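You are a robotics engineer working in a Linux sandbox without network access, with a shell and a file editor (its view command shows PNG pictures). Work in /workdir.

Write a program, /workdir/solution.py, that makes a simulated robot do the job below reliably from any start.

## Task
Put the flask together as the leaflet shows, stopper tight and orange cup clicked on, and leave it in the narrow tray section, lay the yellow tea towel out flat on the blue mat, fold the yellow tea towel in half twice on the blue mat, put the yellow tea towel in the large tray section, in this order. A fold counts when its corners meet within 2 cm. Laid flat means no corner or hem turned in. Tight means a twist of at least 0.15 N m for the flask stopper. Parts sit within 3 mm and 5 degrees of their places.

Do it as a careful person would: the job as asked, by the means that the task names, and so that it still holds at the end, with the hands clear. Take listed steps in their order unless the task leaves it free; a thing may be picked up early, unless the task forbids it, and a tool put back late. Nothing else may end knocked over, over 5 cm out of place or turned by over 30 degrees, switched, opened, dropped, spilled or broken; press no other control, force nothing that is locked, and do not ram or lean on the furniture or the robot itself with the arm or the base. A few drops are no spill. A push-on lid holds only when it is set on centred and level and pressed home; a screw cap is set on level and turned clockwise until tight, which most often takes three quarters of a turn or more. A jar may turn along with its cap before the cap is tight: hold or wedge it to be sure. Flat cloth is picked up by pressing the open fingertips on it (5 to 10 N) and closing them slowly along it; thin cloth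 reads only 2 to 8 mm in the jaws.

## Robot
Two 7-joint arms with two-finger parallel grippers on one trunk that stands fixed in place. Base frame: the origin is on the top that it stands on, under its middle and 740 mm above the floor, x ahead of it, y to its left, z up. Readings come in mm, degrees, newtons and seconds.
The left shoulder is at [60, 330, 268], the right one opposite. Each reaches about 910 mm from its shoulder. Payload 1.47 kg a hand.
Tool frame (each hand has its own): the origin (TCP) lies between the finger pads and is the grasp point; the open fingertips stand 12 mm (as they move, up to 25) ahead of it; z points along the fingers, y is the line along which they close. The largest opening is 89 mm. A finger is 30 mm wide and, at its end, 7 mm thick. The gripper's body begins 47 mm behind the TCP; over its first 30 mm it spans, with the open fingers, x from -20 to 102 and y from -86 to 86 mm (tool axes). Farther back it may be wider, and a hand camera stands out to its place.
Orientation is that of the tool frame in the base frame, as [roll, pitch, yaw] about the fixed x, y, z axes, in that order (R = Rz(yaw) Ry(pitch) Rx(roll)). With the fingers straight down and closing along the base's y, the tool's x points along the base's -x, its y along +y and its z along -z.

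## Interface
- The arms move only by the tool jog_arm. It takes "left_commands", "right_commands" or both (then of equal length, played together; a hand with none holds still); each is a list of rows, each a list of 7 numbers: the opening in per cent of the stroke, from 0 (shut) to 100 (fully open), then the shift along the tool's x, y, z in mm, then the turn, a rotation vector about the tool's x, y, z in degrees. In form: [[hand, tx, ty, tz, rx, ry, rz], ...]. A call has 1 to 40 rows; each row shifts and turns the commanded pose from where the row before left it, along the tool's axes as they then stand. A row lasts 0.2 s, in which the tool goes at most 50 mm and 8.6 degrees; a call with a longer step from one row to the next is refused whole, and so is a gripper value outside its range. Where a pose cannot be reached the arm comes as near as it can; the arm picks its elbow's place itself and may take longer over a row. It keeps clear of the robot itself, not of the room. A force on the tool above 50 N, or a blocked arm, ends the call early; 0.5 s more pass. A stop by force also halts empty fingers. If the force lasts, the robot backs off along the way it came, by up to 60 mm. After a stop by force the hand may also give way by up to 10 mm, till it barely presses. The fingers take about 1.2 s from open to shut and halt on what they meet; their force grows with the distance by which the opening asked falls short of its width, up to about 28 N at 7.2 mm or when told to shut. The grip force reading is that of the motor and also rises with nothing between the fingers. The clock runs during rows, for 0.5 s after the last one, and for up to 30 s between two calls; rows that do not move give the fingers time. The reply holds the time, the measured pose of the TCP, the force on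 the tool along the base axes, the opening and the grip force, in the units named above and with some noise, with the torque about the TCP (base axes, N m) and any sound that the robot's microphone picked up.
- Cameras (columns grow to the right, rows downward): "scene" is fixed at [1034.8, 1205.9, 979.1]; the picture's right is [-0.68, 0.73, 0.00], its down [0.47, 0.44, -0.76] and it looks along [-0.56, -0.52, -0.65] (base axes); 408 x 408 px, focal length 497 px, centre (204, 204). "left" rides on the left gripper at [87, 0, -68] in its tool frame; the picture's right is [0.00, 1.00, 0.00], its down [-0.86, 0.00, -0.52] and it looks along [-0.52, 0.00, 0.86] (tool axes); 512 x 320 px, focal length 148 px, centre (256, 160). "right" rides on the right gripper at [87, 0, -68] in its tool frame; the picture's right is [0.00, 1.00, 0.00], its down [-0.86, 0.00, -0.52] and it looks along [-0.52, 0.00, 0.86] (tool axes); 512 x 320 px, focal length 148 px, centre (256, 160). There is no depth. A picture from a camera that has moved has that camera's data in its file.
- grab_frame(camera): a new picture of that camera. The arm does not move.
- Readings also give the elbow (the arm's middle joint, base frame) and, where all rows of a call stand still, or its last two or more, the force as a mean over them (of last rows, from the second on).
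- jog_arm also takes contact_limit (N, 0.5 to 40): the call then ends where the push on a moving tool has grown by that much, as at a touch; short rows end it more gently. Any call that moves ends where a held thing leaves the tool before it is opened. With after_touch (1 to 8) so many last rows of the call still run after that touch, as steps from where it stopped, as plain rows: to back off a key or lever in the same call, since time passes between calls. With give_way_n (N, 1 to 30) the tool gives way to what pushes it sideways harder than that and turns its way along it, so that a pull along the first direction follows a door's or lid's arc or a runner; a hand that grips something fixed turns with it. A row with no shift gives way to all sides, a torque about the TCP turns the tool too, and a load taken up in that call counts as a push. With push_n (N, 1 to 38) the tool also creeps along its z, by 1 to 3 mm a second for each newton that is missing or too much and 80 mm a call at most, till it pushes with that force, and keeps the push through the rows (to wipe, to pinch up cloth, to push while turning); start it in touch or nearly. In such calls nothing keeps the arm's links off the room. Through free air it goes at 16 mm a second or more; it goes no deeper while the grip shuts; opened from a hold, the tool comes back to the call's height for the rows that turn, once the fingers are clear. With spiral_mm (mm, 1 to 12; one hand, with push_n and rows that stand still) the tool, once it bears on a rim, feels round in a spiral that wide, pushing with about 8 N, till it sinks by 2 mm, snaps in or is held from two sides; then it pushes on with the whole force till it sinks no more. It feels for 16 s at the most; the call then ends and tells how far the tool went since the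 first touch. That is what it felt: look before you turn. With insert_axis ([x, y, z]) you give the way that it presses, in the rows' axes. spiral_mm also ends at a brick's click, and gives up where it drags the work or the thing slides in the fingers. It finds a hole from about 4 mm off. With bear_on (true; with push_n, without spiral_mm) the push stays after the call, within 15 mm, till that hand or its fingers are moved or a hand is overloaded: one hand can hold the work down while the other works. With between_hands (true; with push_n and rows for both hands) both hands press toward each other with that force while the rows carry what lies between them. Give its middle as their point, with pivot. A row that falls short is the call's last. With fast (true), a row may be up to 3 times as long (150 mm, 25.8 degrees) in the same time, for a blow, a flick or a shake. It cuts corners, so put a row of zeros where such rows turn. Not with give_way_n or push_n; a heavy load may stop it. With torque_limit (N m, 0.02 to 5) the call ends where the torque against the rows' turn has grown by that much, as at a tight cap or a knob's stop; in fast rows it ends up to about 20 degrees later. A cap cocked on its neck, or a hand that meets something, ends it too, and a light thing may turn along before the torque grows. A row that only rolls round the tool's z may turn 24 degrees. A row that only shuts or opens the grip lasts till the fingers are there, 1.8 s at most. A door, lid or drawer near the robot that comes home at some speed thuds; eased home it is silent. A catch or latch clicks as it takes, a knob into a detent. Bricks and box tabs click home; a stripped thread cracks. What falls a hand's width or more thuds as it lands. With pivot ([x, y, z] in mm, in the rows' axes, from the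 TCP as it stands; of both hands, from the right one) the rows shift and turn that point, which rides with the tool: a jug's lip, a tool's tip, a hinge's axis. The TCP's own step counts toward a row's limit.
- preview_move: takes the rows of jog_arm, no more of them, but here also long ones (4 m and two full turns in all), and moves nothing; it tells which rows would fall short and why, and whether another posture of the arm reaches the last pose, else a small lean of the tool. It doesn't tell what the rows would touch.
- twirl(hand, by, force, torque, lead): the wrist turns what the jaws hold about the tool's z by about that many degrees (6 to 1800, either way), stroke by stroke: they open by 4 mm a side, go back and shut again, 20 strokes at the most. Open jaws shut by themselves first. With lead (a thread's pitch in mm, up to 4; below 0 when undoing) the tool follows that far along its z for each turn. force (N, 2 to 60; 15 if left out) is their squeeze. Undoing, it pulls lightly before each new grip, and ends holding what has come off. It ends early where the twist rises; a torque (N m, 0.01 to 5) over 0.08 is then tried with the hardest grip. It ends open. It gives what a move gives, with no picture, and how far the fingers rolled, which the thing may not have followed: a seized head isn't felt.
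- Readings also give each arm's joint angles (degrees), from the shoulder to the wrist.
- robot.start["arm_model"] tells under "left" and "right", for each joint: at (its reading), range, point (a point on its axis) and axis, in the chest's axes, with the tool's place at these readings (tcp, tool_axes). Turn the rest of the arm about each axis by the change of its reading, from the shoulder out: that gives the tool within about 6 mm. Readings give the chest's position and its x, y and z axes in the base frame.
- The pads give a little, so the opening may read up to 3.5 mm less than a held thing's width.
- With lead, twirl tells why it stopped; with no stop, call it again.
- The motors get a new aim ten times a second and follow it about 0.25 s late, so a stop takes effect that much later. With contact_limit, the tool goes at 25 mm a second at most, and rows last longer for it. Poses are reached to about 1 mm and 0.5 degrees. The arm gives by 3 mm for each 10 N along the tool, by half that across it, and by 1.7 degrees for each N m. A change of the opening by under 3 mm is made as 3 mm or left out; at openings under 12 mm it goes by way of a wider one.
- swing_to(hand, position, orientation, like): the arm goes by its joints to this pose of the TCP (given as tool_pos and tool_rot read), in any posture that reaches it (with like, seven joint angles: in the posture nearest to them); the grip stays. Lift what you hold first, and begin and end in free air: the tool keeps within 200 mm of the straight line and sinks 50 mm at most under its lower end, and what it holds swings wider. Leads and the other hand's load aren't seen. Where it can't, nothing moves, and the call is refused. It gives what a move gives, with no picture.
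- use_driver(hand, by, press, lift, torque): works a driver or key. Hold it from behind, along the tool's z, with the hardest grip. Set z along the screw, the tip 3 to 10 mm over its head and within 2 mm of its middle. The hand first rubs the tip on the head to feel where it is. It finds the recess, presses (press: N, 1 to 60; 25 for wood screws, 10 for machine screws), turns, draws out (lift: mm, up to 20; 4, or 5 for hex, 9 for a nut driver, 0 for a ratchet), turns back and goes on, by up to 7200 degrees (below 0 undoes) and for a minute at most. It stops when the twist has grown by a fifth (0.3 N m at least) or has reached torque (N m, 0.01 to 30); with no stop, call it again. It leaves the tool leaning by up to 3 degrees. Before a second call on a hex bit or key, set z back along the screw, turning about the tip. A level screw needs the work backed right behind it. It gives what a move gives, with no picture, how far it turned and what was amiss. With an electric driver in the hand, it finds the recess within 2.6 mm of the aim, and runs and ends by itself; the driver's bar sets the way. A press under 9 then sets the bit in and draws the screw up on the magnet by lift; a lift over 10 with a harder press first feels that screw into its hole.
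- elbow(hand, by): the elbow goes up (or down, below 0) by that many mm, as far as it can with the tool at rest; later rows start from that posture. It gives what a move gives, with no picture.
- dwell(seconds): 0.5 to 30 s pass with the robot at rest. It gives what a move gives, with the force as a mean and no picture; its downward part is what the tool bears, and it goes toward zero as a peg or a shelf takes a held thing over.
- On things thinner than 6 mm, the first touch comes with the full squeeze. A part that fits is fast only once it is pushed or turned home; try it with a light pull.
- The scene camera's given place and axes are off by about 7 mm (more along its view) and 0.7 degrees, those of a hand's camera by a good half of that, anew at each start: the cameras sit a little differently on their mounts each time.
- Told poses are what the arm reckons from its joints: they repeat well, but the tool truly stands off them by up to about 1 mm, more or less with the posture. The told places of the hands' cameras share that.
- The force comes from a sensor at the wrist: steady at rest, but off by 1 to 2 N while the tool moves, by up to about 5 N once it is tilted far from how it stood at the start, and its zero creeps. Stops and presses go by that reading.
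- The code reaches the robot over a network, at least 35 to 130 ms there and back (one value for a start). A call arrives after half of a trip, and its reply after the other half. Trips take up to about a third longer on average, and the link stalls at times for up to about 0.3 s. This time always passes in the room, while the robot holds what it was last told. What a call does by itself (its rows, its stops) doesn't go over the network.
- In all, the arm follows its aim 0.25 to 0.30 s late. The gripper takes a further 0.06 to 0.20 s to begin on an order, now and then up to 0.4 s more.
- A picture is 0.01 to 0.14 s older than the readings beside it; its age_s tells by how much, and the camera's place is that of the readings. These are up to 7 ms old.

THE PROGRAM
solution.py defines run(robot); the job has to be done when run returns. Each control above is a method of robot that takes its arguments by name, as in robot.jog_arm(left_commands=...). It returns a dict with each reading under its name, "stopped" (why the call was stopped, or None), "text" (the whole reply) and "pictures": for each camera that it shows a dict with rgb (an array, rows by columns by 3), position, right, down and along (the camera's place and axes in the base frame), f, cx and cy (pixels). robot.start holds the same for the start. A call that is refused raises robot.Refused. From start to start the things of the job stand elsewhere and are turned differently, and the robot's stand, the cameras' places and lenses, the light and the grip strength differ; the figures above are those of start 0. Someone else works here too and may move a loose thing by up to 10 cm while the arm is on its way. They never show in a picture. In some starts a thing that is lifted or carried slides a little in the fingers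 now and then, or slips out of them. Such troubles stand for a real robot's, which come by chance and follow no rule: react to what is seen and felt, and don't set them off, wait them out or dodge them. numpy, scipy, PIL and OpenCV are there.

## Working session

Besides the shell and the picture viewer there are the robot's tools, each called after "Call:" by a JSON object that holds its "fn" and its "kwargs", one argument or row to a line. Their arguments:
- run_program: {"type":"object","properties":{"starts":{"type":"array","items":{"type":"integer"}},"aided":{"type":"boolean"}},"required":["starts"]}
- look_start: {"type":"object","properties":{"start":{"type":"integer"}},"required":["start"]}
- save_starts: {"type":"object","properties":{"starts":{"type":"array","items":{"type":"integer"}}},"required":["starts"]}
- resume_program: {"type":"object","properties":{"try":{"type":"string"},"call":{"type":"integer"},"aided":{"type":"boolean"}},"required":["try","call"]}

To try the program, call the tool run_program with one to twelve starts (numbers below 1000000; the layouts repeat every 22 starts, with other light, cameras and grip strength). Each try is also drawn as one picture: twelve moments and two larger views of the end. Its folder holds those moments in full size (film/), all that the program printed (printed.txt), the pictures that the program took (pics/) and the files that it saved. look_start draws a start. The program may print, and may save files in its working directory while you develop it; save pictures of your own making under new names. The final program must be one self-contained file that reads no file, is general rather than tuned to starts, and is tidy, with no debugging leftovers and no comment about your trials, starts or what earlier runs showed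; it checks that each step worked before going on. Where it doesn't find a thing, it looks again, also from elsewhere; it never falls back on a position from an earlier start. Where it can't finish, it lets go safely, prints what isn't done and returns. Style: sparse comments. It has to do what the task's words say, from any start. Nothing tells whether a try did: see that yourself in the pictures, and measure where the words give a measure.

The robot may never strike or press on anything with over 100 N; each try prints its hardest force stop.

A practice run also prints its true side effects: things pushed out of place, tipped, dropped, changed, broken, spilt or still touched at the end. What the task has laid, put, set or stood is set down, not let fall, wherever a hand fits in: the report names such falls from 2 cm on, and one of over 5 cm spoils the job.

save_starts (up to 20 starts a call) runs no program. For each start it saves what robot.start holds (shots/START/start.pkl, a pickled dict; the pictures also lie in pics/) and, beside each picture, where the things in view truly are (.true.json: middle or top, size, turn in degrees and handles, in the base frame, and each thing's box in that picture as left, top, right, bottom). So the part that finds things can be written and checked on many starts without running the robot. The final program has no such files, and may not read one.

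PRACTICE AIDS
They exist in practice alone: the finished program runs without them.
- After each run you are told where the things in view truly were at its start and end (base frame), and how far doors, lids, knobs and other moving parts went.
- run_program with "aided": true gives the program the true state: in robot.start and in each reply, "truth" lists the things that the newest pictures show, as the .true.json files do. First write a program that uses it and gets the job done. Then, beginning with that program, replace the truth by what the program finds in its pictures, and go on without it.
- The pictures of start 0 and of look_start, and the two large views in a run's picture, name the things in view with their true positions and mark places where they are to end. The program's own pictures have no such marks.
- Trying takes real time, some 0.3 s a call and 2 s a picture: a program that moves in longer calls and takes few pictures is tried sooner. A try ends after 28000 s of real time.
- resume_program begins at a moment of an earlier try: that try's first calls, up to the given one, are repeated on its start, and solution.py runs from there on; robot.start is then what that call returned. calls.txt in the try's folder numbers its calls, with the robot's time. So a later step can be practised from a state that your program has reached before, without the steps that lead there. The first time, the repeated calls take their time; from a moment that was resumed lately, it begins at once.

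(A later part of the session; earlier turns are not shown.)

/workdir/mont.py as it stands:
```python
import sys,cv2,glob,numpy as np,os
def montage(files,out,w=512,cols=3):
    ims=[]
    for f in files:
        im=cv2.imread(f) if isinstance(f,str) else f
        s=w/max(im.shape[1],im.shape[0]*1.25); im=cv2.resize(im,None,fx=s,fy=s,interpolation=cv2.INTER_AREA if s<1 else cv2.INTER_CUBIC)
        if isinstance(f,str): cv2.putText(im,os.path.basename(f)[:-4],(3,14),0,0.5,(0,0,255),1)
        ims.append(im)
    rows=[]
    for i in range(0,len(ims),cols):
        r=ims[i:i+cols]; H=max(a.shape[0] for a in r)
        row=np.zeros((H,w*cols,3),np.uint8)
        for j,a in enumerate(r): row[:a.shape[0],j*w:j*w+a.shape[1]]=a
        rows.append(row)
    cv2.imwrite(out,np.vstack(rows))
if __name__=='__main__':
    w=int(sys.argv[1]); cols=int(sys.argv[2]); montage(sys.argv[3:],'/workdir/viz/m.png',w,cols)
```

```bash
cd /workdir && cat src/c_view.py src/d_things.py src/e_cloth.py
```

```text
# ---------------------------------------------------------------- pictures

class Lens:
    """What has been learnt about one hand camera: its mounting error and its colour cast."""

    def __init__(self):
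        self.mount = np.zeros(6)
        self.gain = np.ones(3)


class View:
    """A picture with its pinhole camera."""

    def __init__(self, picture, lens):
        self.lens = lens
        self.rgb = np.asarray(picture['rgb'], np.float32)
        self.told_origin = np.array(picture['position'], float)
        self.told_axes = np.array([picture['right'], picture['down'], picture['along']], float)
        self.f = float(picture['f'])
        self.centre = np.array([picture['cx'], picture['cy']], float) - 0.5

    def pose(self):
        return self.told_origin + self.lens.mount[:3] @ self.told_axes, turn(self.lens.mount[3:]) @ self.told_axes

    def project(self, points):
        origin, axes = self.pose()
        local = (np.asarray(points, float) - origin) @ axes.T
        return self.centre + self.f * local[..., :2] / np.maximum(local[..., 2:], 1e-3)

    def on_plane(self, pixels, z):
        origin, axes = self.pose()
        flat = (np.asarray(pixels, float) - self.centre) / self.f
        ray = np.concatenate([flat, np.ones_like(flat[..., :1])], -1) @ axes
        return origin + ray * (z - origin[2]) / ray[..., 2:]

    def sample(self, points):
        """Balanced colours at a 2-d array of points, and which points are seen past the gripper."""
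        pixels = self.project(points).astype(np.float32)
        colours = cv2.remap(self.rgb, pixels[..., 0], pixels[..., 1], cv2.INTER_LINEAR,
                            borderMode=cv2.BORDER_REPLICATE)
        across, below = np.moveaxis(np.abs(pixels - (self.centre[0], 0)), -1, 0)
        slope = (below - self.centre[1]) / self.f
        gripper = (slope > 0.11) & (across / self.f < 0.42 + 1.15 * slope)
        seen = (across < self.centre[0] - 1) & (pixels[..., 1] > 1) & (slope < 0.72) & ~gripper
        return (colours + 6) * self.lens.gain, seen


class Grid:
    """A level raster of points in the base frame."""

    def __init__(self, low, high, cell):
        self.low, self.cell = np.array(low[:2], float), cell
        self.xy = np.stack(np.meshgrid(*[np.arange(a, b, cell) for a, b in zip(self.low, high)], indexing='ij'), -1)

    def points(self, z):
        return np.dstack([self.xy, np.full(self.xy.shape[:2], float(z))])

    def place(self, index):
        return self.low + self.cell * np.asarray(index, float)

    def within(self, xy, radius):
        return np.linalg.norm(self.xy - np.asarray(xy)[:2], axis=-1) < radius

    def outline(self, mask):
        """The boundary of the largest patch of a mask, in mm."""
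        contours = cv2.findContours(mask.astype(np.uint8), cv2.RETR_EXTERNAL, cv2.CHAIN_APPROX_NONE)[0]
        if not contours:
            return np.zeros((0, 2))
        return self.place(max(contours, key=cv2.contourArea)[:, 0, ::-1])


TABLE = Grid((60, -60), (540, 980), 2.0)


def chroma(colours):
    """Red over blue and red over green, as logarithms."""
    logs = np.log(colours)
    return logs[..., 0] - logs[..., 2], logs[..., 0] - logs[..., 1]


def disc(radius):
    return cv2.getStructuringElement(cv2.MORPH_ELLIPSE, (2 * radius + 1, 2 * radius + 1))


def morph(mask, operation, radius):
    return cv2.morphologyEx(mask.astype(np.uint8), operation, disc(radius)) > 0


class Box:
    """A rectangle on the table; its first side runs nearest to the x axis."""

    def __init__(self, centre, size, yaw):
        self.centre, self.size, self.yaw = np.array(centre, float), np.array(size, float), float(yaw)
        self.axes = np.array([direction(yaw), direction(yaw + 90)])

    @classmethod
    def around(cls, points):
        centre, size, yaw = cv2.minAreaRect(np.asarray(points, np.float32))
        quarters = round(yaw / 90)
        return cls(centre, size[::-1] if quarters % 2 else size, yaw - 90 * quarters)

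    def local(self, xy):
        return (np.asarray(xy)[..., :2] - self.centre) @ self.axes.T

    def world(self, local):
        return self.centre + np.asarray(local, float) @ self.axes

    def outside(self, xy):
        return np.max(np.abs(self.local(xy)) - self.size / 2, axis=-1)

    def corner(self, signs):
        return self.world(self.size / 2 * signs)


def balance(views):
    """Set the camera's gains so that the commonest near-grey, the table top, comes out grey."""
    tints = []
    for view in views:
        colours, seen = view.sample(TABLE.points(0))
        tints.append(np.dstack(chroma(cv2.blur(colours, (5, 5))))[seen])
    counts, warm, red = np.histogram2d(*np.concatenate(tints).T, bins=60, range=[(-0.3, 0.3)] * 2)
    i, j = np.unravel_index(np.argmax(ndimage.gaussian_filter(counts, 1.5)), counts.shape)
    gain = np.array([0, red[j] + 0.005, warm[i] + 0.005])
    views[0].lens.gain *= np.exp(gain - gain.mean())


def vote(views, test, z=0, grid=TABLE):
    """For each cell, the share of the views seeing it whose colour there passes a test."""
    passed, seen_by = 0, 0
    for view in views:
        colours, seen = view.sample(grid.points(z))
        passed = passed + (seen & test(*chroma(cv2.blur(colours, (3, 3)))))
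        seen_by = seen_by + seen
    return passed / np.maximum(seen_by, 1)


def is_blue(warm, red):
    return (warm < -0.15) & (warm < red - 0.08)


def is_yellow(warm, red):
    return (warm > 0.55) & (red < 0.42 * warm) & (red > 0)


def rough_mat(views):
    mask = morph((vote(views, is_blue) > 0.4) | (vote(views, is_yellow) > 0.3), cv2.MORPH_CLOSE, 5)
    outline = TABLE.outline(morph(mask & (TABLE.xy[..., 0] < 490), cv2.MORPH_OPEN, 20))
    if len(outline) < 400:
        raise Trouble('the mat is not in sight')
    return Box.around(outline)


def mat_edges(view, mat, reach):
    """Pixels where blue meets grey along the mat's sides, each with its axis and side."""
    found = []
    steps = np.linspace(-reach, reach, 41)
    for axis, side in ((0, 1), (0, -1), (1, 1), (1, -1)):
        along = np.arange(-mat.size[1 - axis] / 2 + 15, mat.size[1 - axis] / 2 - 15, 2.0)
        local = np.zeros((len(along), len(steps), 2))
        local[..., axis] = side * (mat.size[axis] / 2 + steps)
        local[..., 1 - axis] = along[:, None]
        points = np.dstack([mat.world(local), np.ones(local.shape[:2])])
        colours, seen = view.sample(points)
        colours = ndimage.uniform_filter1d(colours, 7, axis=0)
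        warm, red = chroma(colours)
        for row in range(3, len(along) - 3, 5):
            inner, outer = np.median(warm[row, :8]), np.median(warm[row, -8:])
            if not seen[row].all() or inner > -0.25 or abs(outer) > 0.1 or np.abs(red[row, -8:]).max() > 0.1:
                continue
            if warm[row].max() > 0.15 or np.ptp(np.log(colours[row, -8:, 1])) > 0.2:
                continue
            level = colours[row, :, 2] - colours[row, :, 0]
            step = np.argmin(np.convolve(level, [1] * 4 + [-1] * 4, 'valid')[4:-4]) + 8
            high, low = level[step - 8:step - 4].mean(), level[step + 4:step + 8].mean()
            if high - low > 6:
                place = step - 4.5 + np.sum((level[step - 4:step + 4] - low) / (high - low))
                point = points[row, 0] + (points[row, 1] - points[row, 0]) * place
                found.append([*view.project(point), axis, side])
    return np.array(found).reshape(-1, 4)


def calibrate(views, mat, learn_mat):
    """Fit the camera's mounting, and the mat if asked, so that the mat's sides agree in all views."""
    lens = views[0].lens
    for reach in (30, 14, 10):
        edges = [mat_edges(view, mat, reach) for view in views]
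        known = np.r_[mat.centre, mat.size, mat.yaw]

        def misfit(guess):
            lens.mount = guess[:6]
            box = Box(guess[6:8], guess[8:10], guess[10])
            errors = [guess[:3] / 8, guess[3:6] / 0.8, (guess[6:] - known) * (0.02 if learn_mat else 50)]
            for view, found in zip(views, edges):
                points = view.on_plane(found[:, :2], 1)
                axis = found[:, 2].astype(int)
                gap = box.local(points)[np.arange(len(axis)), axis] * found[:, 3] - box.size[axis] / 2
                errors.append(gap * 300 / np.linalg.norm(points - view.told_origin, axis=1))
            return np.concatenate(errors)

        fit = optimize.least_squares(misfit, np.r_[lens.mount, known], loss='soft_l1', f_scale=0.7, diff_step=None)
        lens.mount = fit.x[:6]
        mat = Box(fit.x[6:8], fit.x[8:10], fit.x[10])
        log('calib', reach, [len(e) for e in edges], lens.mount.round(2), fit.x[6:].round(1), np.median(np.abs(fit.fun)).round(2))
    return mat


# ---------------------------------------------------------------- flask parts and tray

class Part(NamedTuple):
    """An upright round part, in mm."""
    name: str
    tinted: Callable
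    width: float
    height: float
    rims: tuple         # radii of the circles that its top shows
    depth: float        # how far down the fingertips take it
    set_on: float       # its top above the flask's foot when it is let go
    home: float         # its top above the flask's foot when it is in place


def is_grey(warm, red):
    return (np.abs(warm) < 0.35) & (np.abs(red) < 0.2)


def is_green(warm, red):
    return (red < -0.2) & (warm > red)


def is_orange(warm, red):
    return (red > 0.15) & (red > 0.45 * warm)


BODY = Part('flask body', is_green, 58, 136, (12.5, 15.5), 56, 136, 136)
STRAINER = Part('strainer', is_grey, 22, 42, (9.0, 11.3), 18, 156, 146)
STOPPER = Part('stopper', is_grey, 39, 31, (18.5,), 22, 156, 149)
WHITE_CUP = Part('white cup', is_grey, 47, 40, (22.0,), 26, 157, 157)
ORANGE_CUP = Part('orange cup', is_orange, 58, 52, (27.5,), 32, 169, 164)
FLASK = ORANGE_CUP._replace(name='flask', height=164, depth=56)
PARTS = BODY, ORANGE_CUP, WHITE_CUP, STOPPER, STRAINER


def roundness(view, grid, z, radius, width):
    """How well the edges seen at height z run along a circle about each cell (-1 to 1), and where it is seen."""
    colours, seen = view.sample(grid.points(z))
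    logs = cv2.GaussianBlur(np.log(colours), (0, 0), 0.7 * width / grid.cell)
    dx, dy = np.gradient(logs, grid.cell, axis=(0, 1))
    weight = seen / ((dx * dx + dy * dy).sum(2) + (0.06 / width) ** 2)
    steps = np.arange(-int((radius + 3 * width) / grid.cell), int((radius + 3 * width) / grid.cell) + 1) * grid.cell
    x, y = np.meshgrid(steps, steps, indexing='ij')
    ring = np.exp(-0.5 * ((np.hypot(x, y) - radius) / width) ** 2)
    ring /= ring.sum()
    angle = 2 * np.arctan2(y, x)
    score = (cv2.filter2D((dx * dx - dy * dy).sum(2) * weight, -1, ring * np.cos(angle))
             + cv2.filter2D(2 * (dx * dy).sum(2) * weight, -1, ring * np.sin(angle)))
    return score, cv2.filter2D(seen.astype(float), -1, ring)


def peak(grid, score):
    i, j = np.unravel_index(np.argmax(score), score.shape)
    near = score[max(i - 1, 0):i + 2, max(j - 1, 0):j + 2]
    shift = np.zeros(2)
    if near.shape == (3, 3):
        for axis, (a, b, c) in enumerate((near[:, 1], near[1, :])):
            shift[axis] = 0.5 * (a - c) / min(a - 2 * b + c, -1e-9)
    return grid.place((i, j) + shift), float(score[i, j])


def part_map(views, part, grid):
    rim = np.mean(part.rims)
    scores, seen = zip(*[roundness(view, grid, part.height, rim, 1.6) for view in views])
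    score = sum(scores) / np.maximum(sum(seen), 1.5)
    tint = vote(views, part.tinted, 0.3 * part.height if part is BODY else part.height, grid)
    tint = ndimage.uniform_filter(tint, int(1.3 * rim / grid.cell))
    return score * np.clip(tint / 0.5, 0.2, 1)


def find_parts(views, parts, taken=()):
    """Where each part most likely stands; `taken` lists (place, radius) where none can be."""
    places, taken = {}, list(taken)
    for part in parts:
        score = part_map(views, part, TABLE)
        for xy, radius in taken:
            score[TABLE.within(xy, radius + part.width / 2 - 4)] = 0
        xy, best = peak(TABLE, score)
        log('part', part.name, xy.round(1), round(best, 2))
        if best > 0.3:
            places[part] = xy
            taken.append((xy, part.width / 2))
    return places


def find_top(view, part, near, z):
    """The middle of a part's top circle close to a guess, or None."""
    grid = Grid(near - 60, near + 60, 0.6)
    score = np.mean([roundness(view, grid, z, rim, 0.8)[0] for rim in part.rims], axis=0)
    xy, best = peak(grid, np.where(grid.within(near, 12), score, 0))
    log('top', part.name, xy.round(1), round(best, 2))
    return xy if best > 0.3 and dist(xy, near) < 11 else None


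TRAY_SIZE, TRAY_HEIGHT, TRAY_FLOOR = np.array([345.0, 220.0]), 28, 6
NARROW_AT, DIVIDER_AT, LARGE_AT = -127, -85, 42


def is_brown(warm, red):
    return (warm > 0.2) & (red > 0.1) & (red > 0.42 * warm)


def find_tray(views):
    """The tray, turned so that its first axis runs from the narrow section to the large one."""
    brown = np.minimum(vote(views, is_brown, 0), vote(views, is_brown, TRAY_HEIGHT))
    outline = TABLE.outline(morph(morph(brown > 0.7, cv2.MORPH_CLOSE, 3), cv2.MORPH_OPEN, 25))
    if len(outline) < 300:
        raise Trouble('the tray is not in sight')
    rough = Box.around(outline)

    def misfit(pose):
        return Box(pose[:2], pose[3:], pose[2]).outside(outline)

    first = np.r_[rough.centre, rough.yaw + (0 if rough.size[0] > rough.size[1] else 90), TRAY_SIZE]
    pose = optimize.least_squares(misfit, first, loss='cauchy').x
    if np.abs(pose[3:] - TRAY_SIZE).max() > 25:
        raise Trouble('the tray is partly hidden')
    trays = [Box(pose[:2], TRAY_SIZE, pose[2] + flip) for flip in (0, 180)]
    log('tray', pose.round(1), [divider_contrast(views, tray) for tray in trays])
    return max(trays, key=lambda tray: divider_contrast(views, tray))


def divider_contrast(views, tray):
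    local = Grid((DIVIDER_AT - 20, -80), (DIVIDER_AT + 20, 80), 2.0)
    points = np.dstack([tray.world(local.xy), local.points(TRAY_HEIGHT)[..., 2]])
    spreads = [np.ptp(np.log(colours).mean((1, 2))) for colours, seen in (view.sample(points) for view in views)
               if seen.all()]
    return float(np.mean(spreads)) if spreads else 0.0


# ---------------------------------------------------------------- the towel in pictures

def is_cream(warm, red):
    return (warm > 0.1) & (red < 0.42 * warm + 0.03) & (red > -0.05)


def towel_mask(view, mat, z=3, grid=TABLE):
    colours, seen = view.sample(grid.points(z))
    warm, red = chroma(colours)
    yellow = morph(is_yellow(warm, red) & seen & (grid.xy[..., 1] < 925), cv2.MORPH_OPEN, 1)
    pale = is_cream(warm, red) | ((mat.outside(grid.xy) < -6) & (warm > 0) & (red > -0.05))
    near = morph(yellow, cv2.MORPH_DILATE, round(16 / grid.cell))
    mask = morph(morph(yellow, cv2.MORPH_CLOSE, round(9 / grid.cell)) | (pale & near & seen), cv2.MORPH_OPEN, 1)
    labels, count = ndimage.label(mask)
    if not count:
        return mask
    sizes = ndimage.sum(yellow, labels, range(1, count + 1))
    return ndimage.binary_fill_holes(labels == 1 + np.argmax(sizes))


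class Shape:
    """The towel's silhouette on the table."""

    def __init__(self, view, mat):
        self.mask = towel_mask(view, mat)
        self.cells = TABLE.xy[self.mask]
        self.outline = TABLE.outline(self.mask)
        if len(self.cells) < 500:
            raise Trouble('the towel is not in sight')
        self.centre = self.cells.mean(0)

    def inward(self, xy, radius=55):
        """The heading from a point of the outline into the cloth."""
        return heading(self.cells[np.linalg.norm(self.cells - xy, axis=1) < radius].mean(0) - xy)

    def corners(self, radius=36, sharpest=0.37):
        """Points of the outline with little cloth about them."""
        kernel = disc(round(radius / TABLE.cell)).astype(np.float32)
        cover = cv2.filter2D(self.mask.astype(np.float32), -1, kernel / kernel.sum(), borderType=cv2.BORDER_CONSTANT)
        cover = cover[tuple(np.round((self.outline - TABLE.low) / TABLE.cell).astype(int).T)]
        found = []
        for i in np.argsort(cover):
            if cover[i] < sharpest and all(dist(self.outline[i], xy) > 45 for xy in found):
                found.append(self.outline[i])
        return found

    def farthest(self, xy):
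        return self.outline[np.argmax(np.linalg.norm(self.outline - xy, axis=1))]
```

```bash
cd /workdir && cat src/f_bench.py src/g_flask.py src/h_towel.py src/z_dev.py
```

```text
# ---------------------------------------------------------------- the work place

PARK = at((330, -120), 300), down(50)
LEFT_VIEWS = [((330, 600, 260), 90), ((350, 620, 260), 0), ((330, 600, 240), -90), ((345, 380, 360), 0)]
RIGHT_VIEWS = [((350, 130, 240), 90), ((350, 130, 300), 0), ((380, 100, 200), -70)]


class Bench:
    """The arms with their cameras, and where the mat and the tray are."""

    def __init__(self, robot):
        self.arms = Arms(robot)
        self.lens = {LEFT: Lens(), RIGHT: Lens(), "scene": Lens()}
        self.mat = self.tray = None

    def look(self, hand):
        return View(self.arms.picture(hand), self.lens[hand])

    def tour(self, hand, poses, shift=(0, 0, 0)):
        views = []
        for pos, yaw in poses:
            self.arms.rise(hand, 230 if self.arms.pos(hand)[0] > 200 else 330)
            self.arms.swing(hand, np.add(pos, shift), down(yaw))
            views.append(self.look(hand))
        return views

    def park(self):
        self.arms.rise(RIGHT, 170)
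        self.arms.swing(RIGHT, *PARK)

    def survey(self):
        """Look the table over with both hands and true up their cameras; gives the left hand's views."""
        views = self.tour(LEFT, LEFT_VIEWS[:2])
        others = self.tour(RIGHT, RIGHT_VIEWS)
        self.park()
        views += self.tour(LEFT, LEFT_VIEWS[2:])
        close = self.tour(LEFT, [((400, 400, 180), 130)])
        balance(views)
        balance(others)
        self.mat = calibrate(views + close, rough_mat(views), learn_mat=True)
        calibrate(others, self.mat, learn_mat=False)
        self.tray = find_tray(views)
        return views


# ---------------------------------------------------------------- the flask

HOLD_HEADING, HOLD_HEIGHT = 100.0, 65.0
WORK_YAW = HOLD_HEADING - 180


class FlaskWork:
    """The left hand builds the flask on a free spot while the right hand holds its body."""

    def __init__(self, bench, views):
        self.bench, self.arms = bench, bench.arms
        self.places = find_parts(views, PARTS)
        self.spot = self.free_spot(TABLE.xy[towel_mask(views[-1], bench.mat)])
        self.foot = 1.0 if bench.mat.outside(self.spot) < 25 else 0.0
        self.neck = self.spot
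        self.in_hand = np.zeros(3)

    def free_spot(self, towel):
        things = np.vstack([towel[::7], *self.places.values()])
        low = self.bench.mat.centre[1] - self.bench.mat.size[1] / 2

        def room(xy):
            hand = xy - np.outer(np.arange(0, 200, 20), direction(HOLD_HEADING))
            return min(np.linalg.norm(things[:, None] - hand, axis=2).min(), 120) - 0.2 * dist(xy, (435, low + 140))

        return max((np.array([x, y]) for x in (420, 435, 470) for y in np.arange(low + 90, 300, 15)), key=room)

    def inspect(self, part, near, top):
        """Two pictures half a turn apart give a top's middle in line with the tool; None if it is not there."""
        arms, found = self.arms, []
        outward = arms.outward(LEFT, near)
        now = wrap(heading(arms.rot(LEFT)[:, 0]) - arms.outward(LEFT, arms.pos(LEFT)))
        for side in (90, -90) if now > 0 else (-90, 90):
            if found:
                arms.settle(LEFT, at(near, top + 90), down(outward + side))
            else:
                arms.travel(LEFT, at(near, top + 90), down(outward + side), over=225)
            found.append(find_top(self.bench.look(LEFT), part, near, top))
            if found[-1] is None:
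                return None
        tr(part)
        return np.mean(found, axis=0) if dist(*found) < 12 else None

    def locate(self, part):
        for attempt in range(4):
            if part in self.places:
                xy = self.inspect(part, self.places[part], part.height)
                if xy is not None:
                    self.places[part] = xy
                    return xy
            views = self.bench.tour(LEFT, LEFT_VIEWS, shift=(25 * attempt, -30 * attempt, 0))
            missing = [p for p in PARTS if p in self.places or p is part]
            self.places = find_parts(views, missing, [(self.spot, 45)])
        raise Trouble(f'the {part.name} was not found')

    def grasp_yaw(self, part, xy, opening):
        """The turn of the hand that leaves its fingers most room."""
        def room(yaw):
            tips = np.array([xy + direction(yaw + 90) * side * (opening / 2 + out) + direction(yaw) * along
                             for side in (-1, 1) for out in (0, 12) for along in (-15, 0, 15)])
            gaps = [np.linalg.norm(tips - place, axis=1).min() - other.width / 2
                    for other, place in self.places.items() if other is not part]
            return min(14, self.bench.tray.outside(tips).min(), *gaps) - 0.02 * abs(yaw)
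        return 0 if part is BODY else max(range(-80, 101, 10), key=room)

    def holds(self, part):
        return abs(self.arms.width(LEFT) - part.width + 1) < 4

    def grasp(self, part, top, yaw, opening):
        arms = self.arms
        arms.grip[LEFT] = arms.percent(opening)
        level = top[2] - part.depth + fingers(part.width)
        arms.settle(LEFT, at(top, top[2] + 40), down(yaw))
        if not arms.feel(LEFT, level, 4) and arms.settle(LEFT, at(top, level)):
            arms.set_grip({LEFT: 0})
            if self.holds(part):
                self.in_hand = arms.rot(LEFT).T @ (top - arms.pos(LEFT)) * (1, 0, 1)
                return True
            arms.set_grip({LEFT: opening})
        arms.rise(LEFT, top[2] + 90)
        return False

    def pick(self, part):
        for _ in range(4):
            xy = self.locate(part)
            opening = min(part.width + 24, 89)
            if self.grasp(part, at(xy, part.height), self.grasp_yaw(part, xy, opening), opening):
                return
        raise Trouble(f'the {part.name} could not be gripped')

    def carry(self, part, top, yaw):
        """Bring the held part's top to a place, over the other things; tell whether it is still held."""
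        arms, rot = self.arms, down(yaw)
        goal = top - rot @ self.in_hand
        over = max(goal[2], 75 + part.height + self.in_hand[2])
        for pos, turned in ((at(arms.pos(LEFT), over), None), (at(goal, over), rot)):
            arms.go(LEFT, pos, turned, step=35, around=True)
            if not self.holds(part):
                return False
        arms.tidy(LEFT)
        arms.settle(LEFT, goal, rot)
        return self.holds(part)

    def top_held(self):
        return self.arms.pos(LEFT)[2] - self.in_hand[2]

    def let_go(self, part):
        self.arms.set_grip({LEFT: min(part.width + 20, 89)})
        self.arms.go(LEFT, at(self.arms.pos(LEFT), self.top_held() + 45), step=25)

    def stand(self, part, xy, floor, yaw):
        """Carry the held part to a place and stand it there."""
        if not self.carry(part, at(xy, floor + part.height + 40), yaw):
            return False
        self.arms.feel(LEFT, floor + part.height + self.in_hand[2] - 6, 4)
        log('stand', part.name, self.top_held() - part.height - floor)
        held = self.holds(part)
        self.let_go(part)
        return held

    def hold_pose(self, back, z):
        along = at(direction(HOLD_HEADING), 0)
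        return at(self.spot, z) - along * back, frame(along, UP)

    def set_up(self):
        """Stand the body on the work spot and take it in the right hand."""
        arms = self.arms
        for _ in range(3):
            self.pick(BODY)
            if not arms.swing(RIGHT, *self.hold_pose(200, 210)):
                raise Trouble('the right hand cannot turn to the flask')
            if self.stand(BODY, self.spot, self.foot, WORK_YAW):
                self.places[BODY] = self.spot
                self.spot = self.locate(BODY)
                break
        del self.places[BODY]
        arms.go(RIGHT, *self.hold_pose(75, HOLD_HEIGHT), step=30)
        arms.settle(RIGHT, *self.hold_pose(6, HOLD_HEIGHT), step=15, contact_limit=5)
        arms.set_grip({RIGHT: 0})
        if abs(arms.width(RIGHT) - BODY.width) > 5:
            raise Trouble('the right hand missed the flask')
        self.neck = self.inspect(BODY, self.spot, self.foot + BODY.height)
        if self.neck is None:
            raise Trouble('the neck of the flask was not found')

    def set_on(self, part, stack):
        """Fetch a part and lower it onto the flask, whose top is at `stack`."""
        arms = self.arms
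        for _ in range(4):
            self.pick(part)
            if self.carry(part, at(self.neck, self.foot + stack + part.height + 12), WORK_YAW):
                break
        else:
            raise Trouble(f'the {part.name} keeps slipping away')
        del self.places[part]
        goal = self.foot + part.set_on
        level = goal + self.in_hand[2] - (0 if part is STRAINER else 4)
        for _ in range(3):
            touched = arms.feel(LEFT, level)
            log('set on', part.name, touched, self.top_held() - goal); tr(part)
            if self.top_held() < goal + 6:
                return
            arms.push(LEFT, 9, spiral_mm=5)
        raise Trouble(f'the {part.name} does not go on')

    def press(self, part, force):
        """Press on the flask's top with the shut fingertips; tell whether the part is home."""
        arms = self.arms
        arms.grip[LEFT] = 0
        arms.settle(LEFT, at(self.neck, self.foot + part.set_on + 45), down(WORK_YAW))
        arms.set_grip({LEFT: 0})
        arms.feel(LEFT, self.foot + part.home + 18, 2)
        if force:
            arms.push(LEFT, force)
        top = arms.tips(LEFT) - self.foot
        log('press', part.name, top, top - part.home); tr(part)
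        arms.rise(LEFT, self.foot + part.home + 60)
        return abs(top - part.home) < 3

    def screw(self):
        arms = self.arms
        arms.push(LEFT, 8)
        for _ in range(3):
            arms.call('twirl', hand=LEFT, by=1000, force=28, torque=0.3, lead=3)
            log(arms.state['text'][-600:]); tr(STOPPER)
            if 'twist' in arms.state['text']:
                break
        arms.grip[LEFT] = arms.percent(arms.width(LEFT))
        arms.set_grip({LEFT: 0})
        arms.jog({LEFT: [[0, 0, 0, 0, 0, 0, 3]] * 10}, torque_limit=0.3)
        log('moment', arms.state['left_moment']); tr(STOPPER)

    def stow(self):
        arms, bench = self.arms, self.bench
        if not self.grasp(FLASK, at(self.neck, self.foot + FLASK.height), WORK_YAW, 82):
            raise Trouble('the flask could not be gripped')
        arms.set_grip({RIGHT: 89})
        arms.go(RIGHT, *self.hold_pose(75, HOLD_HEIGHT), step=30)
        arms.go(RIGHT, *self.hold_pose(200, 210))
        self.stand(FLASK, bench.tray.world((NARROW_AT, 0)), TRAY_FLOOR, 0)
        arms.rise(LEFT, 260)
        arms.swing(RIGHT, *PARK)
        bench.look(LEFT)
        for part in PARTS: tr(part)

    def run(self):
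        self.set_up()
        stack = BODY.height
        for part in STRAINER, STOPPER, WHITE_CUP, ORANGE_CUP:
            self.set_on(part, stack)
            if part is STOPPER:
                self.screw()
            if part is ORANGE_CUP:
                self.arms.push(LEFT, 14)
            self.let_go(part)
            self.press(part, 26 if part is ORANGE_CUP else 0)
            stack = part.home
        self.stow()


# ---------------------------------------------------------------- the towel

INSET = 22          # from a corner to the middle of its pinch
LOW = 32            # TCP height at which a pinched corner lies just over the table


class TowelWork:
    def __init__(self, bench):
        self.bench, self.arms, self.mat = bench, bench.arms, bench.mat
        self.middle = float(np.clip(330, self.mat.centre[1] - 35, self.mat.centre[1] + 35))
        self.flip = {}

    def see(self, hand, pos, yaw=0):
        self.arms.travel(hand, np.array(pos, float), down(yaw), over=130)
        shape = Shape(self.bench.look(hand), self.mat)
        tw()
        return shape

    def overview(self):
        return self.see(LEFT, (345, self.middle, 330))

    def pose(self, hand, xy, z, into):
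        """The pose of a hand whose corner opens toward the heading `into`."""
        return at(xy, z), self.arms.upright(hand, at(xy, z), into + self.flip[hand])

    def holds(self, hand):
        return self.arms.width(hand) > 0.5

    def pinch(self, spots, later=None):
        """Pinch up cloth; spots gives a (point, heading into the cloth) for each hand."""
        arms = self.arms
        for hand, (xy, into) in spots.items():
            outward = arms.outward(hand, xy)
            self.flip[hand] = min((0, 180), key=lambda f: max(abs(wrap(into + f - outward)),
                                                              abs(wrap(later[hand] + f - outward)) if later else 0))
            arms.grip[hand] = arms.percent(32)
            arms.travel(hand, *self.pose(hand, xy, 130, into), over=130)
        arms.move({h: [self.pose(h, xy, 75, into)] for h, (xy, into) in spots.items()})
        for hand, (xy, into) in spots.items():
            arms.go(hand, *self.pose(hand, xy, 33, into), step=5, contact_limit=4)
        arms.jog({h: arms.still(h, 4) for h in spots}, push_n=7)
        half = arms.percent(16)
        arms.grip.update(dict.fromkeys(spots, 0.0))
        arms.jog({h: [[half, 0, 0, 0, 0, 0, 0]] + arms.still(h, 2) for h in spots}, push_n=7)
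        log('pinch', {h: (np.round(xy), round(into), arms.width(h), near_corner(xy)) for h, (xy, into) in spots.items()})
        return all(self.holds(h) for h in spots)

    def spot(self, shape, corner):
        into = shape.inward(corner)
        return corner + INSET * direction(into), into

    def release(self, *hands):
        arms = self.arms
        arms.set_grip(dict.fromkeys(hands, 36))
        arms.move({h: [(at(arms.pos(h), 130), None)] for h in hands})

    def lead(self, ways, step=35, **options):
        """Lead the held corners through lists of (point, height, heading into the cloth)."""
        done = self.arms.move({h: [self.pose(h, *mark) for mark in way] for h, way in ways.items()}, step, **options)
        for hand in ways:
            self.arms.tidy(hand)
        return done

    def string_out(self):
        """Hang the towel from the left hand, then draw it out across the mat."""
        arms = self.arms
        start, end = np.array([465, self.middle - 290]), np.array([215, self.middle + 210])
        into = heading(start - end)
        here = arms.pos(LEFT)[:2]
        arms.rise(LEFT, 120)
        arms.swing(LEFT, *self.pose(LEFT, (400, np.clip(here[1], 200, 450)), 490, into))
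        marks = [(0, 490), (0.25, 430), (0.7, 170), (0.9, 60), (1, 45)]
        self.lead({LEFT: [(start + (end - start) * s, z, into) for s, z in marks]})
        return self.holds(LEFT)

    def pair(self, x, z, span, into):
        return {LEFT: ((x, self.middle + span / 2), z, into[0]), RIGHT: ((x, self.middle - span / 2), z, into[1])}

    def lead_pair(self, marks, span, into, **options):
        poses = [self.pair(x, z, span, into) for x, z in marks]
        return self.lead({h: [pose[h] for pose in poses] for h in (LEFT, RIGHT)}, **options)

    def stretch(self, x, z, into, most):
        """Lift both held corners and draw them apart until the cloth is taut; gives the span."""
        arms = self.arms
        span = dist(arms.pos(LEFT)[:2], arms.pos(RIGHT)[:2]) - 15
        arms.move({h: [(at(arms.pos(h), 100), None)] for h in (LEFT, RIGHT)})
        self.lead_pair([(x, z)], span, into, hold=1)
        arms.move({h: [(self.pair(x, z, most, into)[h][0] + (z,), None)] for h in (LEFT, RIGHT)}, step=4, contact_limit=3)
        span = arms.pos(LEFT)[1] - arms.pos(RIGHT)[1] - 2
        log('span', span, arms.state['stopped'], arms.width(LEFT), arms.width(RIGHT))
        return span

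    def lay(self, span, way):
        """Lay the hanging towel down while the hands go away from the robot (way 1) or toward it (-1)."""
        into = (-90 - 45 * way, 90 + 45 * way)
        marks = [(-170, 300), (-110, 270), (40, 120), (105, 45), (128, LOW)]
        self.lead_pair([(312 + way * x, z) for x, z in marks], span, into)

    def run(self):
        arms, bench = self.arms, self.bench
        shape = self.overview()
        corner = shape.farthest(shape.centre)
        for _ in range(3):
            if self.pinch({LEFT: self.spot(shape, corner)}, {LEFT: -70}) and self.string_out():
                shape = self.see(RIGHT, (350, self.middle - 190, 280))
                corner = shape.farthest(arms.pos(LEFT)[:2])
                log('length', dist(corner, arms.pos(LEFT)[:2]))
                if dist(corner, arms.pos(LEFT)[:2]) > 400 and self.pinch({RIGHT: self.spot(shape, corner)}, {RIGHT: 90}):
                    break
            self.release(LEFT, RIGHT)
            bench.park()
            shape = self.overview()
            corner = shape.farthest(arms.pos(LEFT)[:2] + (0, 300))
        span = self.stretch(470, 290, (-90, 90), 500)
        bench.look('scene')
        self.lead_pair([(480, 250), (420, 220), (280, 80), (220, 40)], span, (-90, 90))
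        self.release(RIGHT)
        shape = self.see(RIGHT, (370, self.middle - 150, 280))
        held = arms.pos(LEFT)[:2]
        corners = [c for c in shape.corners() if c[0] > held[0] + 110]
        log('flaps', [(c, round(dist(c, held)), near_corner(c)) for c in corners])
        corner = min(corners, key=lambda c: abs(dist(c, held) - 380))
        self.pinch({RIGHT: self.spot(shape, corner)}, {RIGHT: 135})
        span = self.stretch(300, 320, (-135, 135), 410)
        bench.look('scene')
        self.lay(span, 1)
        self.release(LEFT, RIGHT)
        bench.park()
        for way in (-1, 1):
            shape = self.overview()
            box = Box.around(shape.outline)
            log('box', box.centre.round(), box.size.round(), round(box.yaw), round(len(shape.cells) * 4 / box.size.prod(), 3))
            spots = {h: self.spot(shape, shape.farthest(shape.centre - 1000 * unit((way, side)))) for h, side in ((LEFT, 1), (RIGHT, -1))}
            self.pinch(spots, {LEFT: -90 - 45 * way, RIGHT: 90 + 45 * way})
            span = self.stretch(312, 320, (-90 - 45 * way, 90 + 45 * way), 410)
            self.lay(span, way)
            self.release(LEFT, RIGHT)
            bench.park()
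        shape = self.overview()
        box = Box.around(shape.outline)
        log('box', box.centre.round(), box.size.round(), round(box.yaw), round(len(shape.cells) * 4 / box.size.prod(), 3))

# ---- dev only
import time, pickle
T0 = time.time()
import os
LOG = open('trace.txt', 'a')
START = int(os.getcwd().split('start')[-1].split('_')[0]) if 'start' in os.getcwd() else 0
def log(*a):
    print(*a, file=LOG, flush=True)
def load_chains():
    s = pickle.load(open('/workdir/shots/1/start.pkl', 'rb'))
    return {h: Chain(s['arm_model'][h], np.array(s['chest position'])) for h in (LEFT, RIGHT)}
NCALL = [0]
def trace(arms, name, args):
    s = arms.state
    hands = [h for h in (LEFT, RIGHT) if h + '_commands' in args or args.get('hand') == h] or [LEFT, RIGHT]
    known = ('t:', 'left_', 'right_', 'chest', 'left joints allow', 'right joints allow', 'stops so far', 'hardest press', 'the left forearm leant XX')
    extra = [l for l in s['text'].split('\n') if not l.startswith(known)]
    opts = {k: v for k, v in args.items() if not k.endswith('_commands') and k not in ('hand', 'position', 'orientation', 'like')}
    line = '  [%.1f|%.0f] %s %s' % (s['t'], time.time() - T0, name, opts or '')
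    for h in hands:
        line += ' %s p%s r%s F%s M%s w%.1f g%.0f q%s' % (h[0].upper(), s[h + '_tool_pos'], [round(v) for v in s[h + '_tool_rot']], s[h + '_force'], s[h + '_moment'][2], s[h + '_grip_width'], s[h + '_grasp_force'], [round(v) for v in s[h + '_joint angles']])
    log(line.replace(', ', ','), [e[:150] for e in extra] or '')

TRUTH = {}
NPIC = [0]
def record(arms, camera, reply, tag=''):
    seen = {t['name']: t for t in reply.get('truth', [])}
    TRUTH.update(seen)
    arms.truth = TRUTH
    os.makedirs('data', exist_ok=True)
    NPIC[0] += 1
    keep = {k: v for k, v in reply.items() if k not in ('pictures', 'text', 'truth')}
    pickle.dump(dict(camera=camera, picture=reply['pictures'][camera], truth=dict(TRUTH), seen=list(seen), state=keep), open('data/%03d.pkl' % NPIC[0], 'wb'))
    log('  PIC', NPIC[0], camera)
TNAME = {'strainer': 'tea strainer', 'stopper': 'flask stopper', 'flask': 'orange cup'}
def tr(part):
    t = TRUTH.get(TNAME.get(part.name, part.name))
    if t: log('   TRUTH', part.name, t['centre'], t['tilt'], t['yaw'], t['foot_top_z'])
def tw():
    t = TRUTH.get('yellow tea towel')
    if t: log('   TOWEL', [[int(v) for v in c] for c in t['own_corners']], t['lies_open'], t['top_z'])
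def near_corner(xy):
    t = TRUTH.get('yellow tea towel')
    if not t: return None
    d = [dist(c[:2], xy) for c in t['own_corners']]
    return 'c%d@%d' % (np.argmin(d), min(d))

def restore(bench, run):
    """Calibration of an earlier try, for resumed runs."""
    cache = f'/workdir/runs/{run}/bench.pkl'
    if not os.path.exists(cache):
        ds = [pickle.load(open(f'/workdir/runs/{run}/data/{k:03d}.pkl', 'rb')) for k in range(1, 9)]
        vs = [View(d['picture'], bench.lens[d['camera']]) for d in ds]
        views, others = vs[:2] + vs[5:7], vs[2:5]
        balance(views); balance(others)
        mat = calibrate(views + vs[7:], rough_mat(views), True)
        calibrate(others, mat, False)
        tray = find_tray(views)
        pickle.dump(({h: (l.mount, l.gain) for h, l in bench.lens.items()}, (mat.centre, mat.size, mat.yaw), (tray.centre, tray.size, tray.yaw)), open(cache, 'wb'))
    lens, mat, tray = pickle.load(open(cache, 'rb'))
    for h, (m, g) in lens.items():
        bench.lens[h].mount, bench.lens[h].gain = m, g
    bench.mat, bench.tray = Box(*mat), Box(*tray)

def claim():
    """A running number, so that calls made together can try different things."""
    n = 0
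    while True:
        try:
            os.mkdir(f'/workdir/viz/claim{n}')
            log('VARIANT', n, time.strftime('%H:%M:%S'))
            return n
        except FileExistsError:
            n += 1
```

```bash
cd /workdir && cat src/x14.py && cat show.py dev.py && ls runs
```

```text
def reach(arms, hand, pos, yaw=90):
    """Fingers down, leaning about the closing axis if need be."""
    for lean in (0, 8, -8, 16, -16, 24, -24, 32, -32, 40, -40):
        rot = down(yaw, lean, yaw)
        tcp = np.asarray(pos, float) - rot[:, 2] * 25
        if arms.chain[hand].inverse(tcp, rot) is not None:
            return tcp, rot
    raise Trouble(f'the {hand} hand does not reach {np.round(pos)}')

def pinch(arms, hand, xy, yaw, opening, force, rows):
    arms.grip[hand] = arms.percent(opening)
    arms.travel(hand, *reach(arms, hand, at(xy, 90), yaw), over=110)
    arms.go(hand, *reach(arms, hand, at(xy, 30), yaw), hold=2)
    arms.go(hand, *reach(arms, hand, at(xy, 6), yaw), step=5, contact_limit=4)
    arms.push(hand, force)
    g = arms.grip[hand]
    arms.grip[hand] = 0
    t = arms.state['t']
    arms.jog({hand: [[g * (1 - (i + 1) / rows), 0, 0, 0, 0, 0, 0] for i in range(rows)]}, push_n=force)
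    log('pinch', hand, np.round(xy), round(yaw), opening, force, rows, 'width', arms.width(hand), near_corner(xy), round(arms.state['t'] - t, 1))
    return arms.width(hand) > 0.5

def lead(arms, marks, span, mid, step=35, **options):
    ways = {h: [reach(arms, h, (x, mid + s * span / 2, z)) for x, z in marks] for h, s in ((LEFT, 1), (RIGHT, -1))}
    arms.move(ways, step, **options)


def outline(work, pos=None):
    shape = work.overview() if pos is None else work.see(LEFT, pos)
    box = Box.around(shape.outline)
    log('box', box.centre.round(), box.size.round(), round(box.yaw), round(len(shape.cells) * 4 / box.size.prod(), 3))
    return box


def tip(pos, rot):
    return np.asarray(pos, float) - rot[:, 2] * 25, rot

def pinch_all(arms, poses, opening, force, rows=3):
    arms.move({h: [(p + UP * 22, r)] for h, (p, r) in poses.items()}, hold=1)
    arms.move({h: [(p, r)] for h, (p, r) in poses.items()}, step=5, contact_limit=4)
    arms.jog({h: arms.still(h, 5) for h in poses}, push_n=force)
    g = arms.percent(opening)
    arms.grip.update(dict.fromkeys(poses, 0.0))
    arms.jog({h: [[g * (1 - (i + 1) / rows), 0, 0, 0, 0, 0, 0] for i in range(rows)] for h in poses}, push_n=force)
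    log('pinch', [(arms.width(h), arms.pos(h)) for h in poses])

def fold1(bench, work):
    arms = bench.arms
    box = outline(work)
    poses = {}
    for hand, side in ((LEFT, 1), (RIGHT, -1)):
        poses[hand] = reach(arms, hand, at(box.world((0, side * (box.size[1] / 2 - 22))), 6), 90 + box.yaw)
        arms.grip[hand] = arms.percent(44)
        arms.travel(hand, poses[hand][0] + UP * 80, poses[hand][1], over=110)
    pinch_all(arms, poses, 44, 7)
    span = dist(arms.pos(LEFT)[:2], arms.pos(RIGHT)[:2])
    lead(arms, [(box.centre[0], 145)], span, box.centre[1], step=25)
    lead(arms, [(470, 145), (455, 115), (400, 60), (340, 20), (297, 8)], span + 4, 288, step=20)
    arms.set_grip({LEFT: 30, RIGHT: 30})
    arms.move({h: [(arms.pos(h) + (-15, 0, 8), None), (arms.pos(h) + (-25, 0, 90), None)] for h in (LEFT, RIGHT)}, 25)
    bench.park()

def duo(arms, xy, yaw, z, lean=0):
    out = {}
    for hand, side in ((LEFT, -1), (RIGHT, 1)):
        p = at(np.add(xy, side * 61 * direction(yaw)), z)
        tilt = turn(at(direction(yaw), 0) * lean)
        rot = down(yaw, -3, yaw) if hand == RIGHT else down(max(yaw + 180, arms.outward(LEFT, p) + 194))
        out[hand] = tip(p, tilt @ rot)
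    return out

def fold2(bench, work):
    arms = bench.arms
    shape = work.overview()
    box = Box.around(shape.outline)
    local = box.local(shape.cells)
    band = local[np.abs(local[:, 1]) < 25, 0]
    centre = box.world(((band.min() + band.max()) / 2, 0))
    log('box', box.centre.round(), box.size.round(), round(box.yaw), centre, np.ptp(band))
    poses = duo(arms, centre, box.yaw, 8)
    arms.grip.update(dict.fromkeys(poses, arms.percent(50)))
    arms.travel(LEFT, poses[LEFT][0] + UP * 60, poses[LEFT][1], over=110)
    arms.swing(RIGHT, poses[RIGHT][0] + (40, -130, 60), poses[RIGHT][1])
    arms.move({RIGHT: [(poses[RIGHT][0] + (8, -60, 60), None), (poses[RIGHT][0] + (0, 0, 60), None)]})
    pinch_all(arms, poses, 50, 8)
    x, y = centre
    def along(marks, step=20, **options):
        ways = [duo(arms, (x, y), 0, z, lean) for y, z, lean in marks]
        arms.move({h: [w[h] for w in ways] for h in (LEFT, RIGHT)}, step, **options)
    along([(y - 12, 60, 0), (y - 40, 130, 0), (y - 75, 200, 0), (y - 115, 232, 0), (70, 232, 0)], hold=2)
    bench.look('scene'); tw()
    along([(95, 195, 0), (170, 110, 0), (250, 45, 5), (315, 14, 10)])
    arms.set_grip({LEFT: 36, RIGHT: 36})
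    arms.move({h: [(arms.pos(h) + (0, 12, 10), None), (arms.pos(h) + (0, 12, 70), None)] for h in (LEFT, RIGHT)}, 25)
    arms.go(RIGHT, arms.pos(RIGHT) + (30, -170, 30))
    bench.park()

def stow(bench, work):
    arms = bench.arms
    box = outline(work, (350, 210, 200))
    yaw = 90 + box.yaw
    arms.grip[LEFT] = arms.percent(48)
    spot = box.world((0, box.size[1] / 2 - 12))
    p, r = at(spot, 38), down(yaw)
    arms.travel(LEFT, p + UP * 60, r, over=110)
    pinch_all(arms, {LEFT: (p, r)}, 48, 9, 4)
    arms.move({LEFT: [(at(spot, 90), None), (at(spot + (0, 60), 260), None)]}, 20, hold=2)
    bench.look('scene'); tw()
    tray = bench.tray
    def mark(x, z): return at(tray.world((LARGE_AT + x, 0)), z + 25), down(tray.yaw)
    arms.move({LEFT: [(at((350, 600), 290), down(45)), mark(-60, 265)]}, 25, hold=3)
    arms.move({LEFT: [mark(-105, 240)]}, 10, hold=3)
    bench.look('scene'); tw()
    arms.move({LEFT: [mark(-90, 215), mark(-30, 140), mark(40, 70), mark(100, 22)]}, 20)
    arms.feel(LEFT, 34, 3)
    arms.set_grip({LEFT: 48})
    arms.move({LEFT: [mark(100, 60), mark(0, 180)]})
    bench.look(LEFT); tw()


def edgewise(arms, edge, out, yaw, opening=56, depth=44, tilt=3, force=8, share=1.0):
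    """edge: point on the edge; out: heading away from the cloth."""
    n = direction(out)
    rot = down(yaw, -tilt, out)
    p = at(edge + n * (opening / 2 - depth), 9 + fingers(opening))
    arms.grip[LEFT] = arms.percent(opening)
    arms.travel(LEFT, p + UP * 50, rot, over=110)
    arms.go(LEFT, p + UP * 20, hold=1)
    arms.go(LEFT, p, step=5, contact_limit=4)
    arms.push(LEFT, force)
    count = 8
    step = rot.T @ at(-n, 0) * share * (opening - 6) / 2 / count
    rows = [[arms.percent(opening - (opening - 6) * (i + 1) / count), step[0], step[1], 0, 0, 0, 0] for i in range(count)]
    arms.grip[LEFT] = 0
    arms.jog({LEFT: rows + arms.still(LEFT)}, push_n=force)
    log('pinch', arms.width(LEFT), arms.pos(LEFT))


def corners():
    return np.array(TRUTH['yellow tea towel']['own_corners'])

def run(robot):
    bench = Bench(robot); arms = bench.arms
    restore(bench, '011_start2')
    work = TowelWork(bench)
    x = 356
    edgewise(arms, np.array((x, 503.0)), 90, 0)
    def along(marks, step=20, **options):
        arms.move({LEFT: [tip((x, y, z), down(0)) for y, z in marks]}, step, **options)
    along([(455, 40), (110, 385), (110, 415)], 25)
    along([(530, 415)], 25, hold=5)
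    bench.look('scene'); tw()
    along([(520, 400), (480, 370), (270, 165)])
    bench.look(LEFT); tw()
    c = corners()
    end = c[:2, 1].mean()
    log('box free end', end)
    along([(end - 190, 150), (end - 110, 105), (end - 50, 40), (end - 22, 12)])
    bench.look(LEFT); tw()
    arms.set_grip({LEFT: 60})
    arms.go(LEFT, at(arms.pos(LEFT), 120))
    box = outline(work, (350, 400, 200))
    edgewise(arms, box.world((0, -box.size[1] / 2 + 4)), -90, 0, tilt=5)
    y = arms.pos(LEFT)[1]
    along([(y, 30), (y + 130, 165), (y + 150, 215)], hold=3)
    bench.look('scene'); tw()
    tray = bench.tray
    def mark(x, z): return at(tray.world((LARGE_AT + x, 0)), z + 25), down(tray.yaw + 90)
    arms.move({LEFT: [(at((350, 640), 270), down(45)), mark(-60, 245)]}, 20, hold=3)
    arms.move({LEFT: [mark(-112, 200)]}, 10, hold=3)
    bench.look('scene'); tw()
    arms.move({LEFT: [mark(-100, 175), mark(-30, 115), mark(40, 55), mark(85, 18)]}, 20)
    arms.set_grip({LEFT: 50})
    arms.move({LEFT: [mark(85, 60), mark(0, 180)]})
    bench.look(LEFT); tw()
import sys
from dev import *
from mont import montage
# usage: show.py W COLS run:k[:x0,y0,x1,y1] ...
ims=[]
for a in sys.argv[3:]:
    p=a.split(':'); 
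    for k in p[1].split(','):
        d=load(p[0],int(k)); im=d['picture']['rgb'][...,::-1]
        if len(p)>2: x0,y0,x1,y1=map(int,p[2].split(',')); im=im[y0:y1,x0:x1]
        elif d['camera']=='scene': im=im[110:300,20:300]
        else: im=im[:200,110:410]
        ims.append(np.ascontiguousarray(im))
montage(ims,'viz/m.png',int(sys.argv[1]),int(sys.argv[2]))
import pickle,sys,numpy as np,cv2,glob,os,time
def log(*a):
    if VERBOSE[0]: print(*a)
VERBOSE=[True]
for f in ['a_head','b_motion','c_view','d_things','e_cloth']:
    if os.path.exists(f'/workdir/src/{f}.py'): exec(compile(open(f'/workdir/src/{f}.py').read(),f,'exec'))
def load(run,k): return pickle.load(open(f'/workdir/runs/{run}/data/{k:03d}.pkl','rb'))
def top_image(v,grid=None,z=0):
    c,seen=v.sample((grid or TABLE).points(z)); c=np.clip(c,0,255)*np.where(seen,1,0.3)[...,None]
    return np.ascontiguousarray(c.astype(np.uint8)[::-1,::-1,::-1])
002_start1
004_start1
005_start1
006_start1
006_start2
006_start3
006_start4
007_start4
008_start2
008_start7
009_start0
009_start1
009_start10
009_start11
009_start2
009_start3
009_start4
009_start5
009_start6
009_start7
009_start8
009_start9
010_start1
010_start4
010_start7
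011_start0
011_start2
011_start4
011_start5
012_start2
013_start2
014_start2
015_start2
016_start2
017_start2
018_start2
019_start2
020_start2
```

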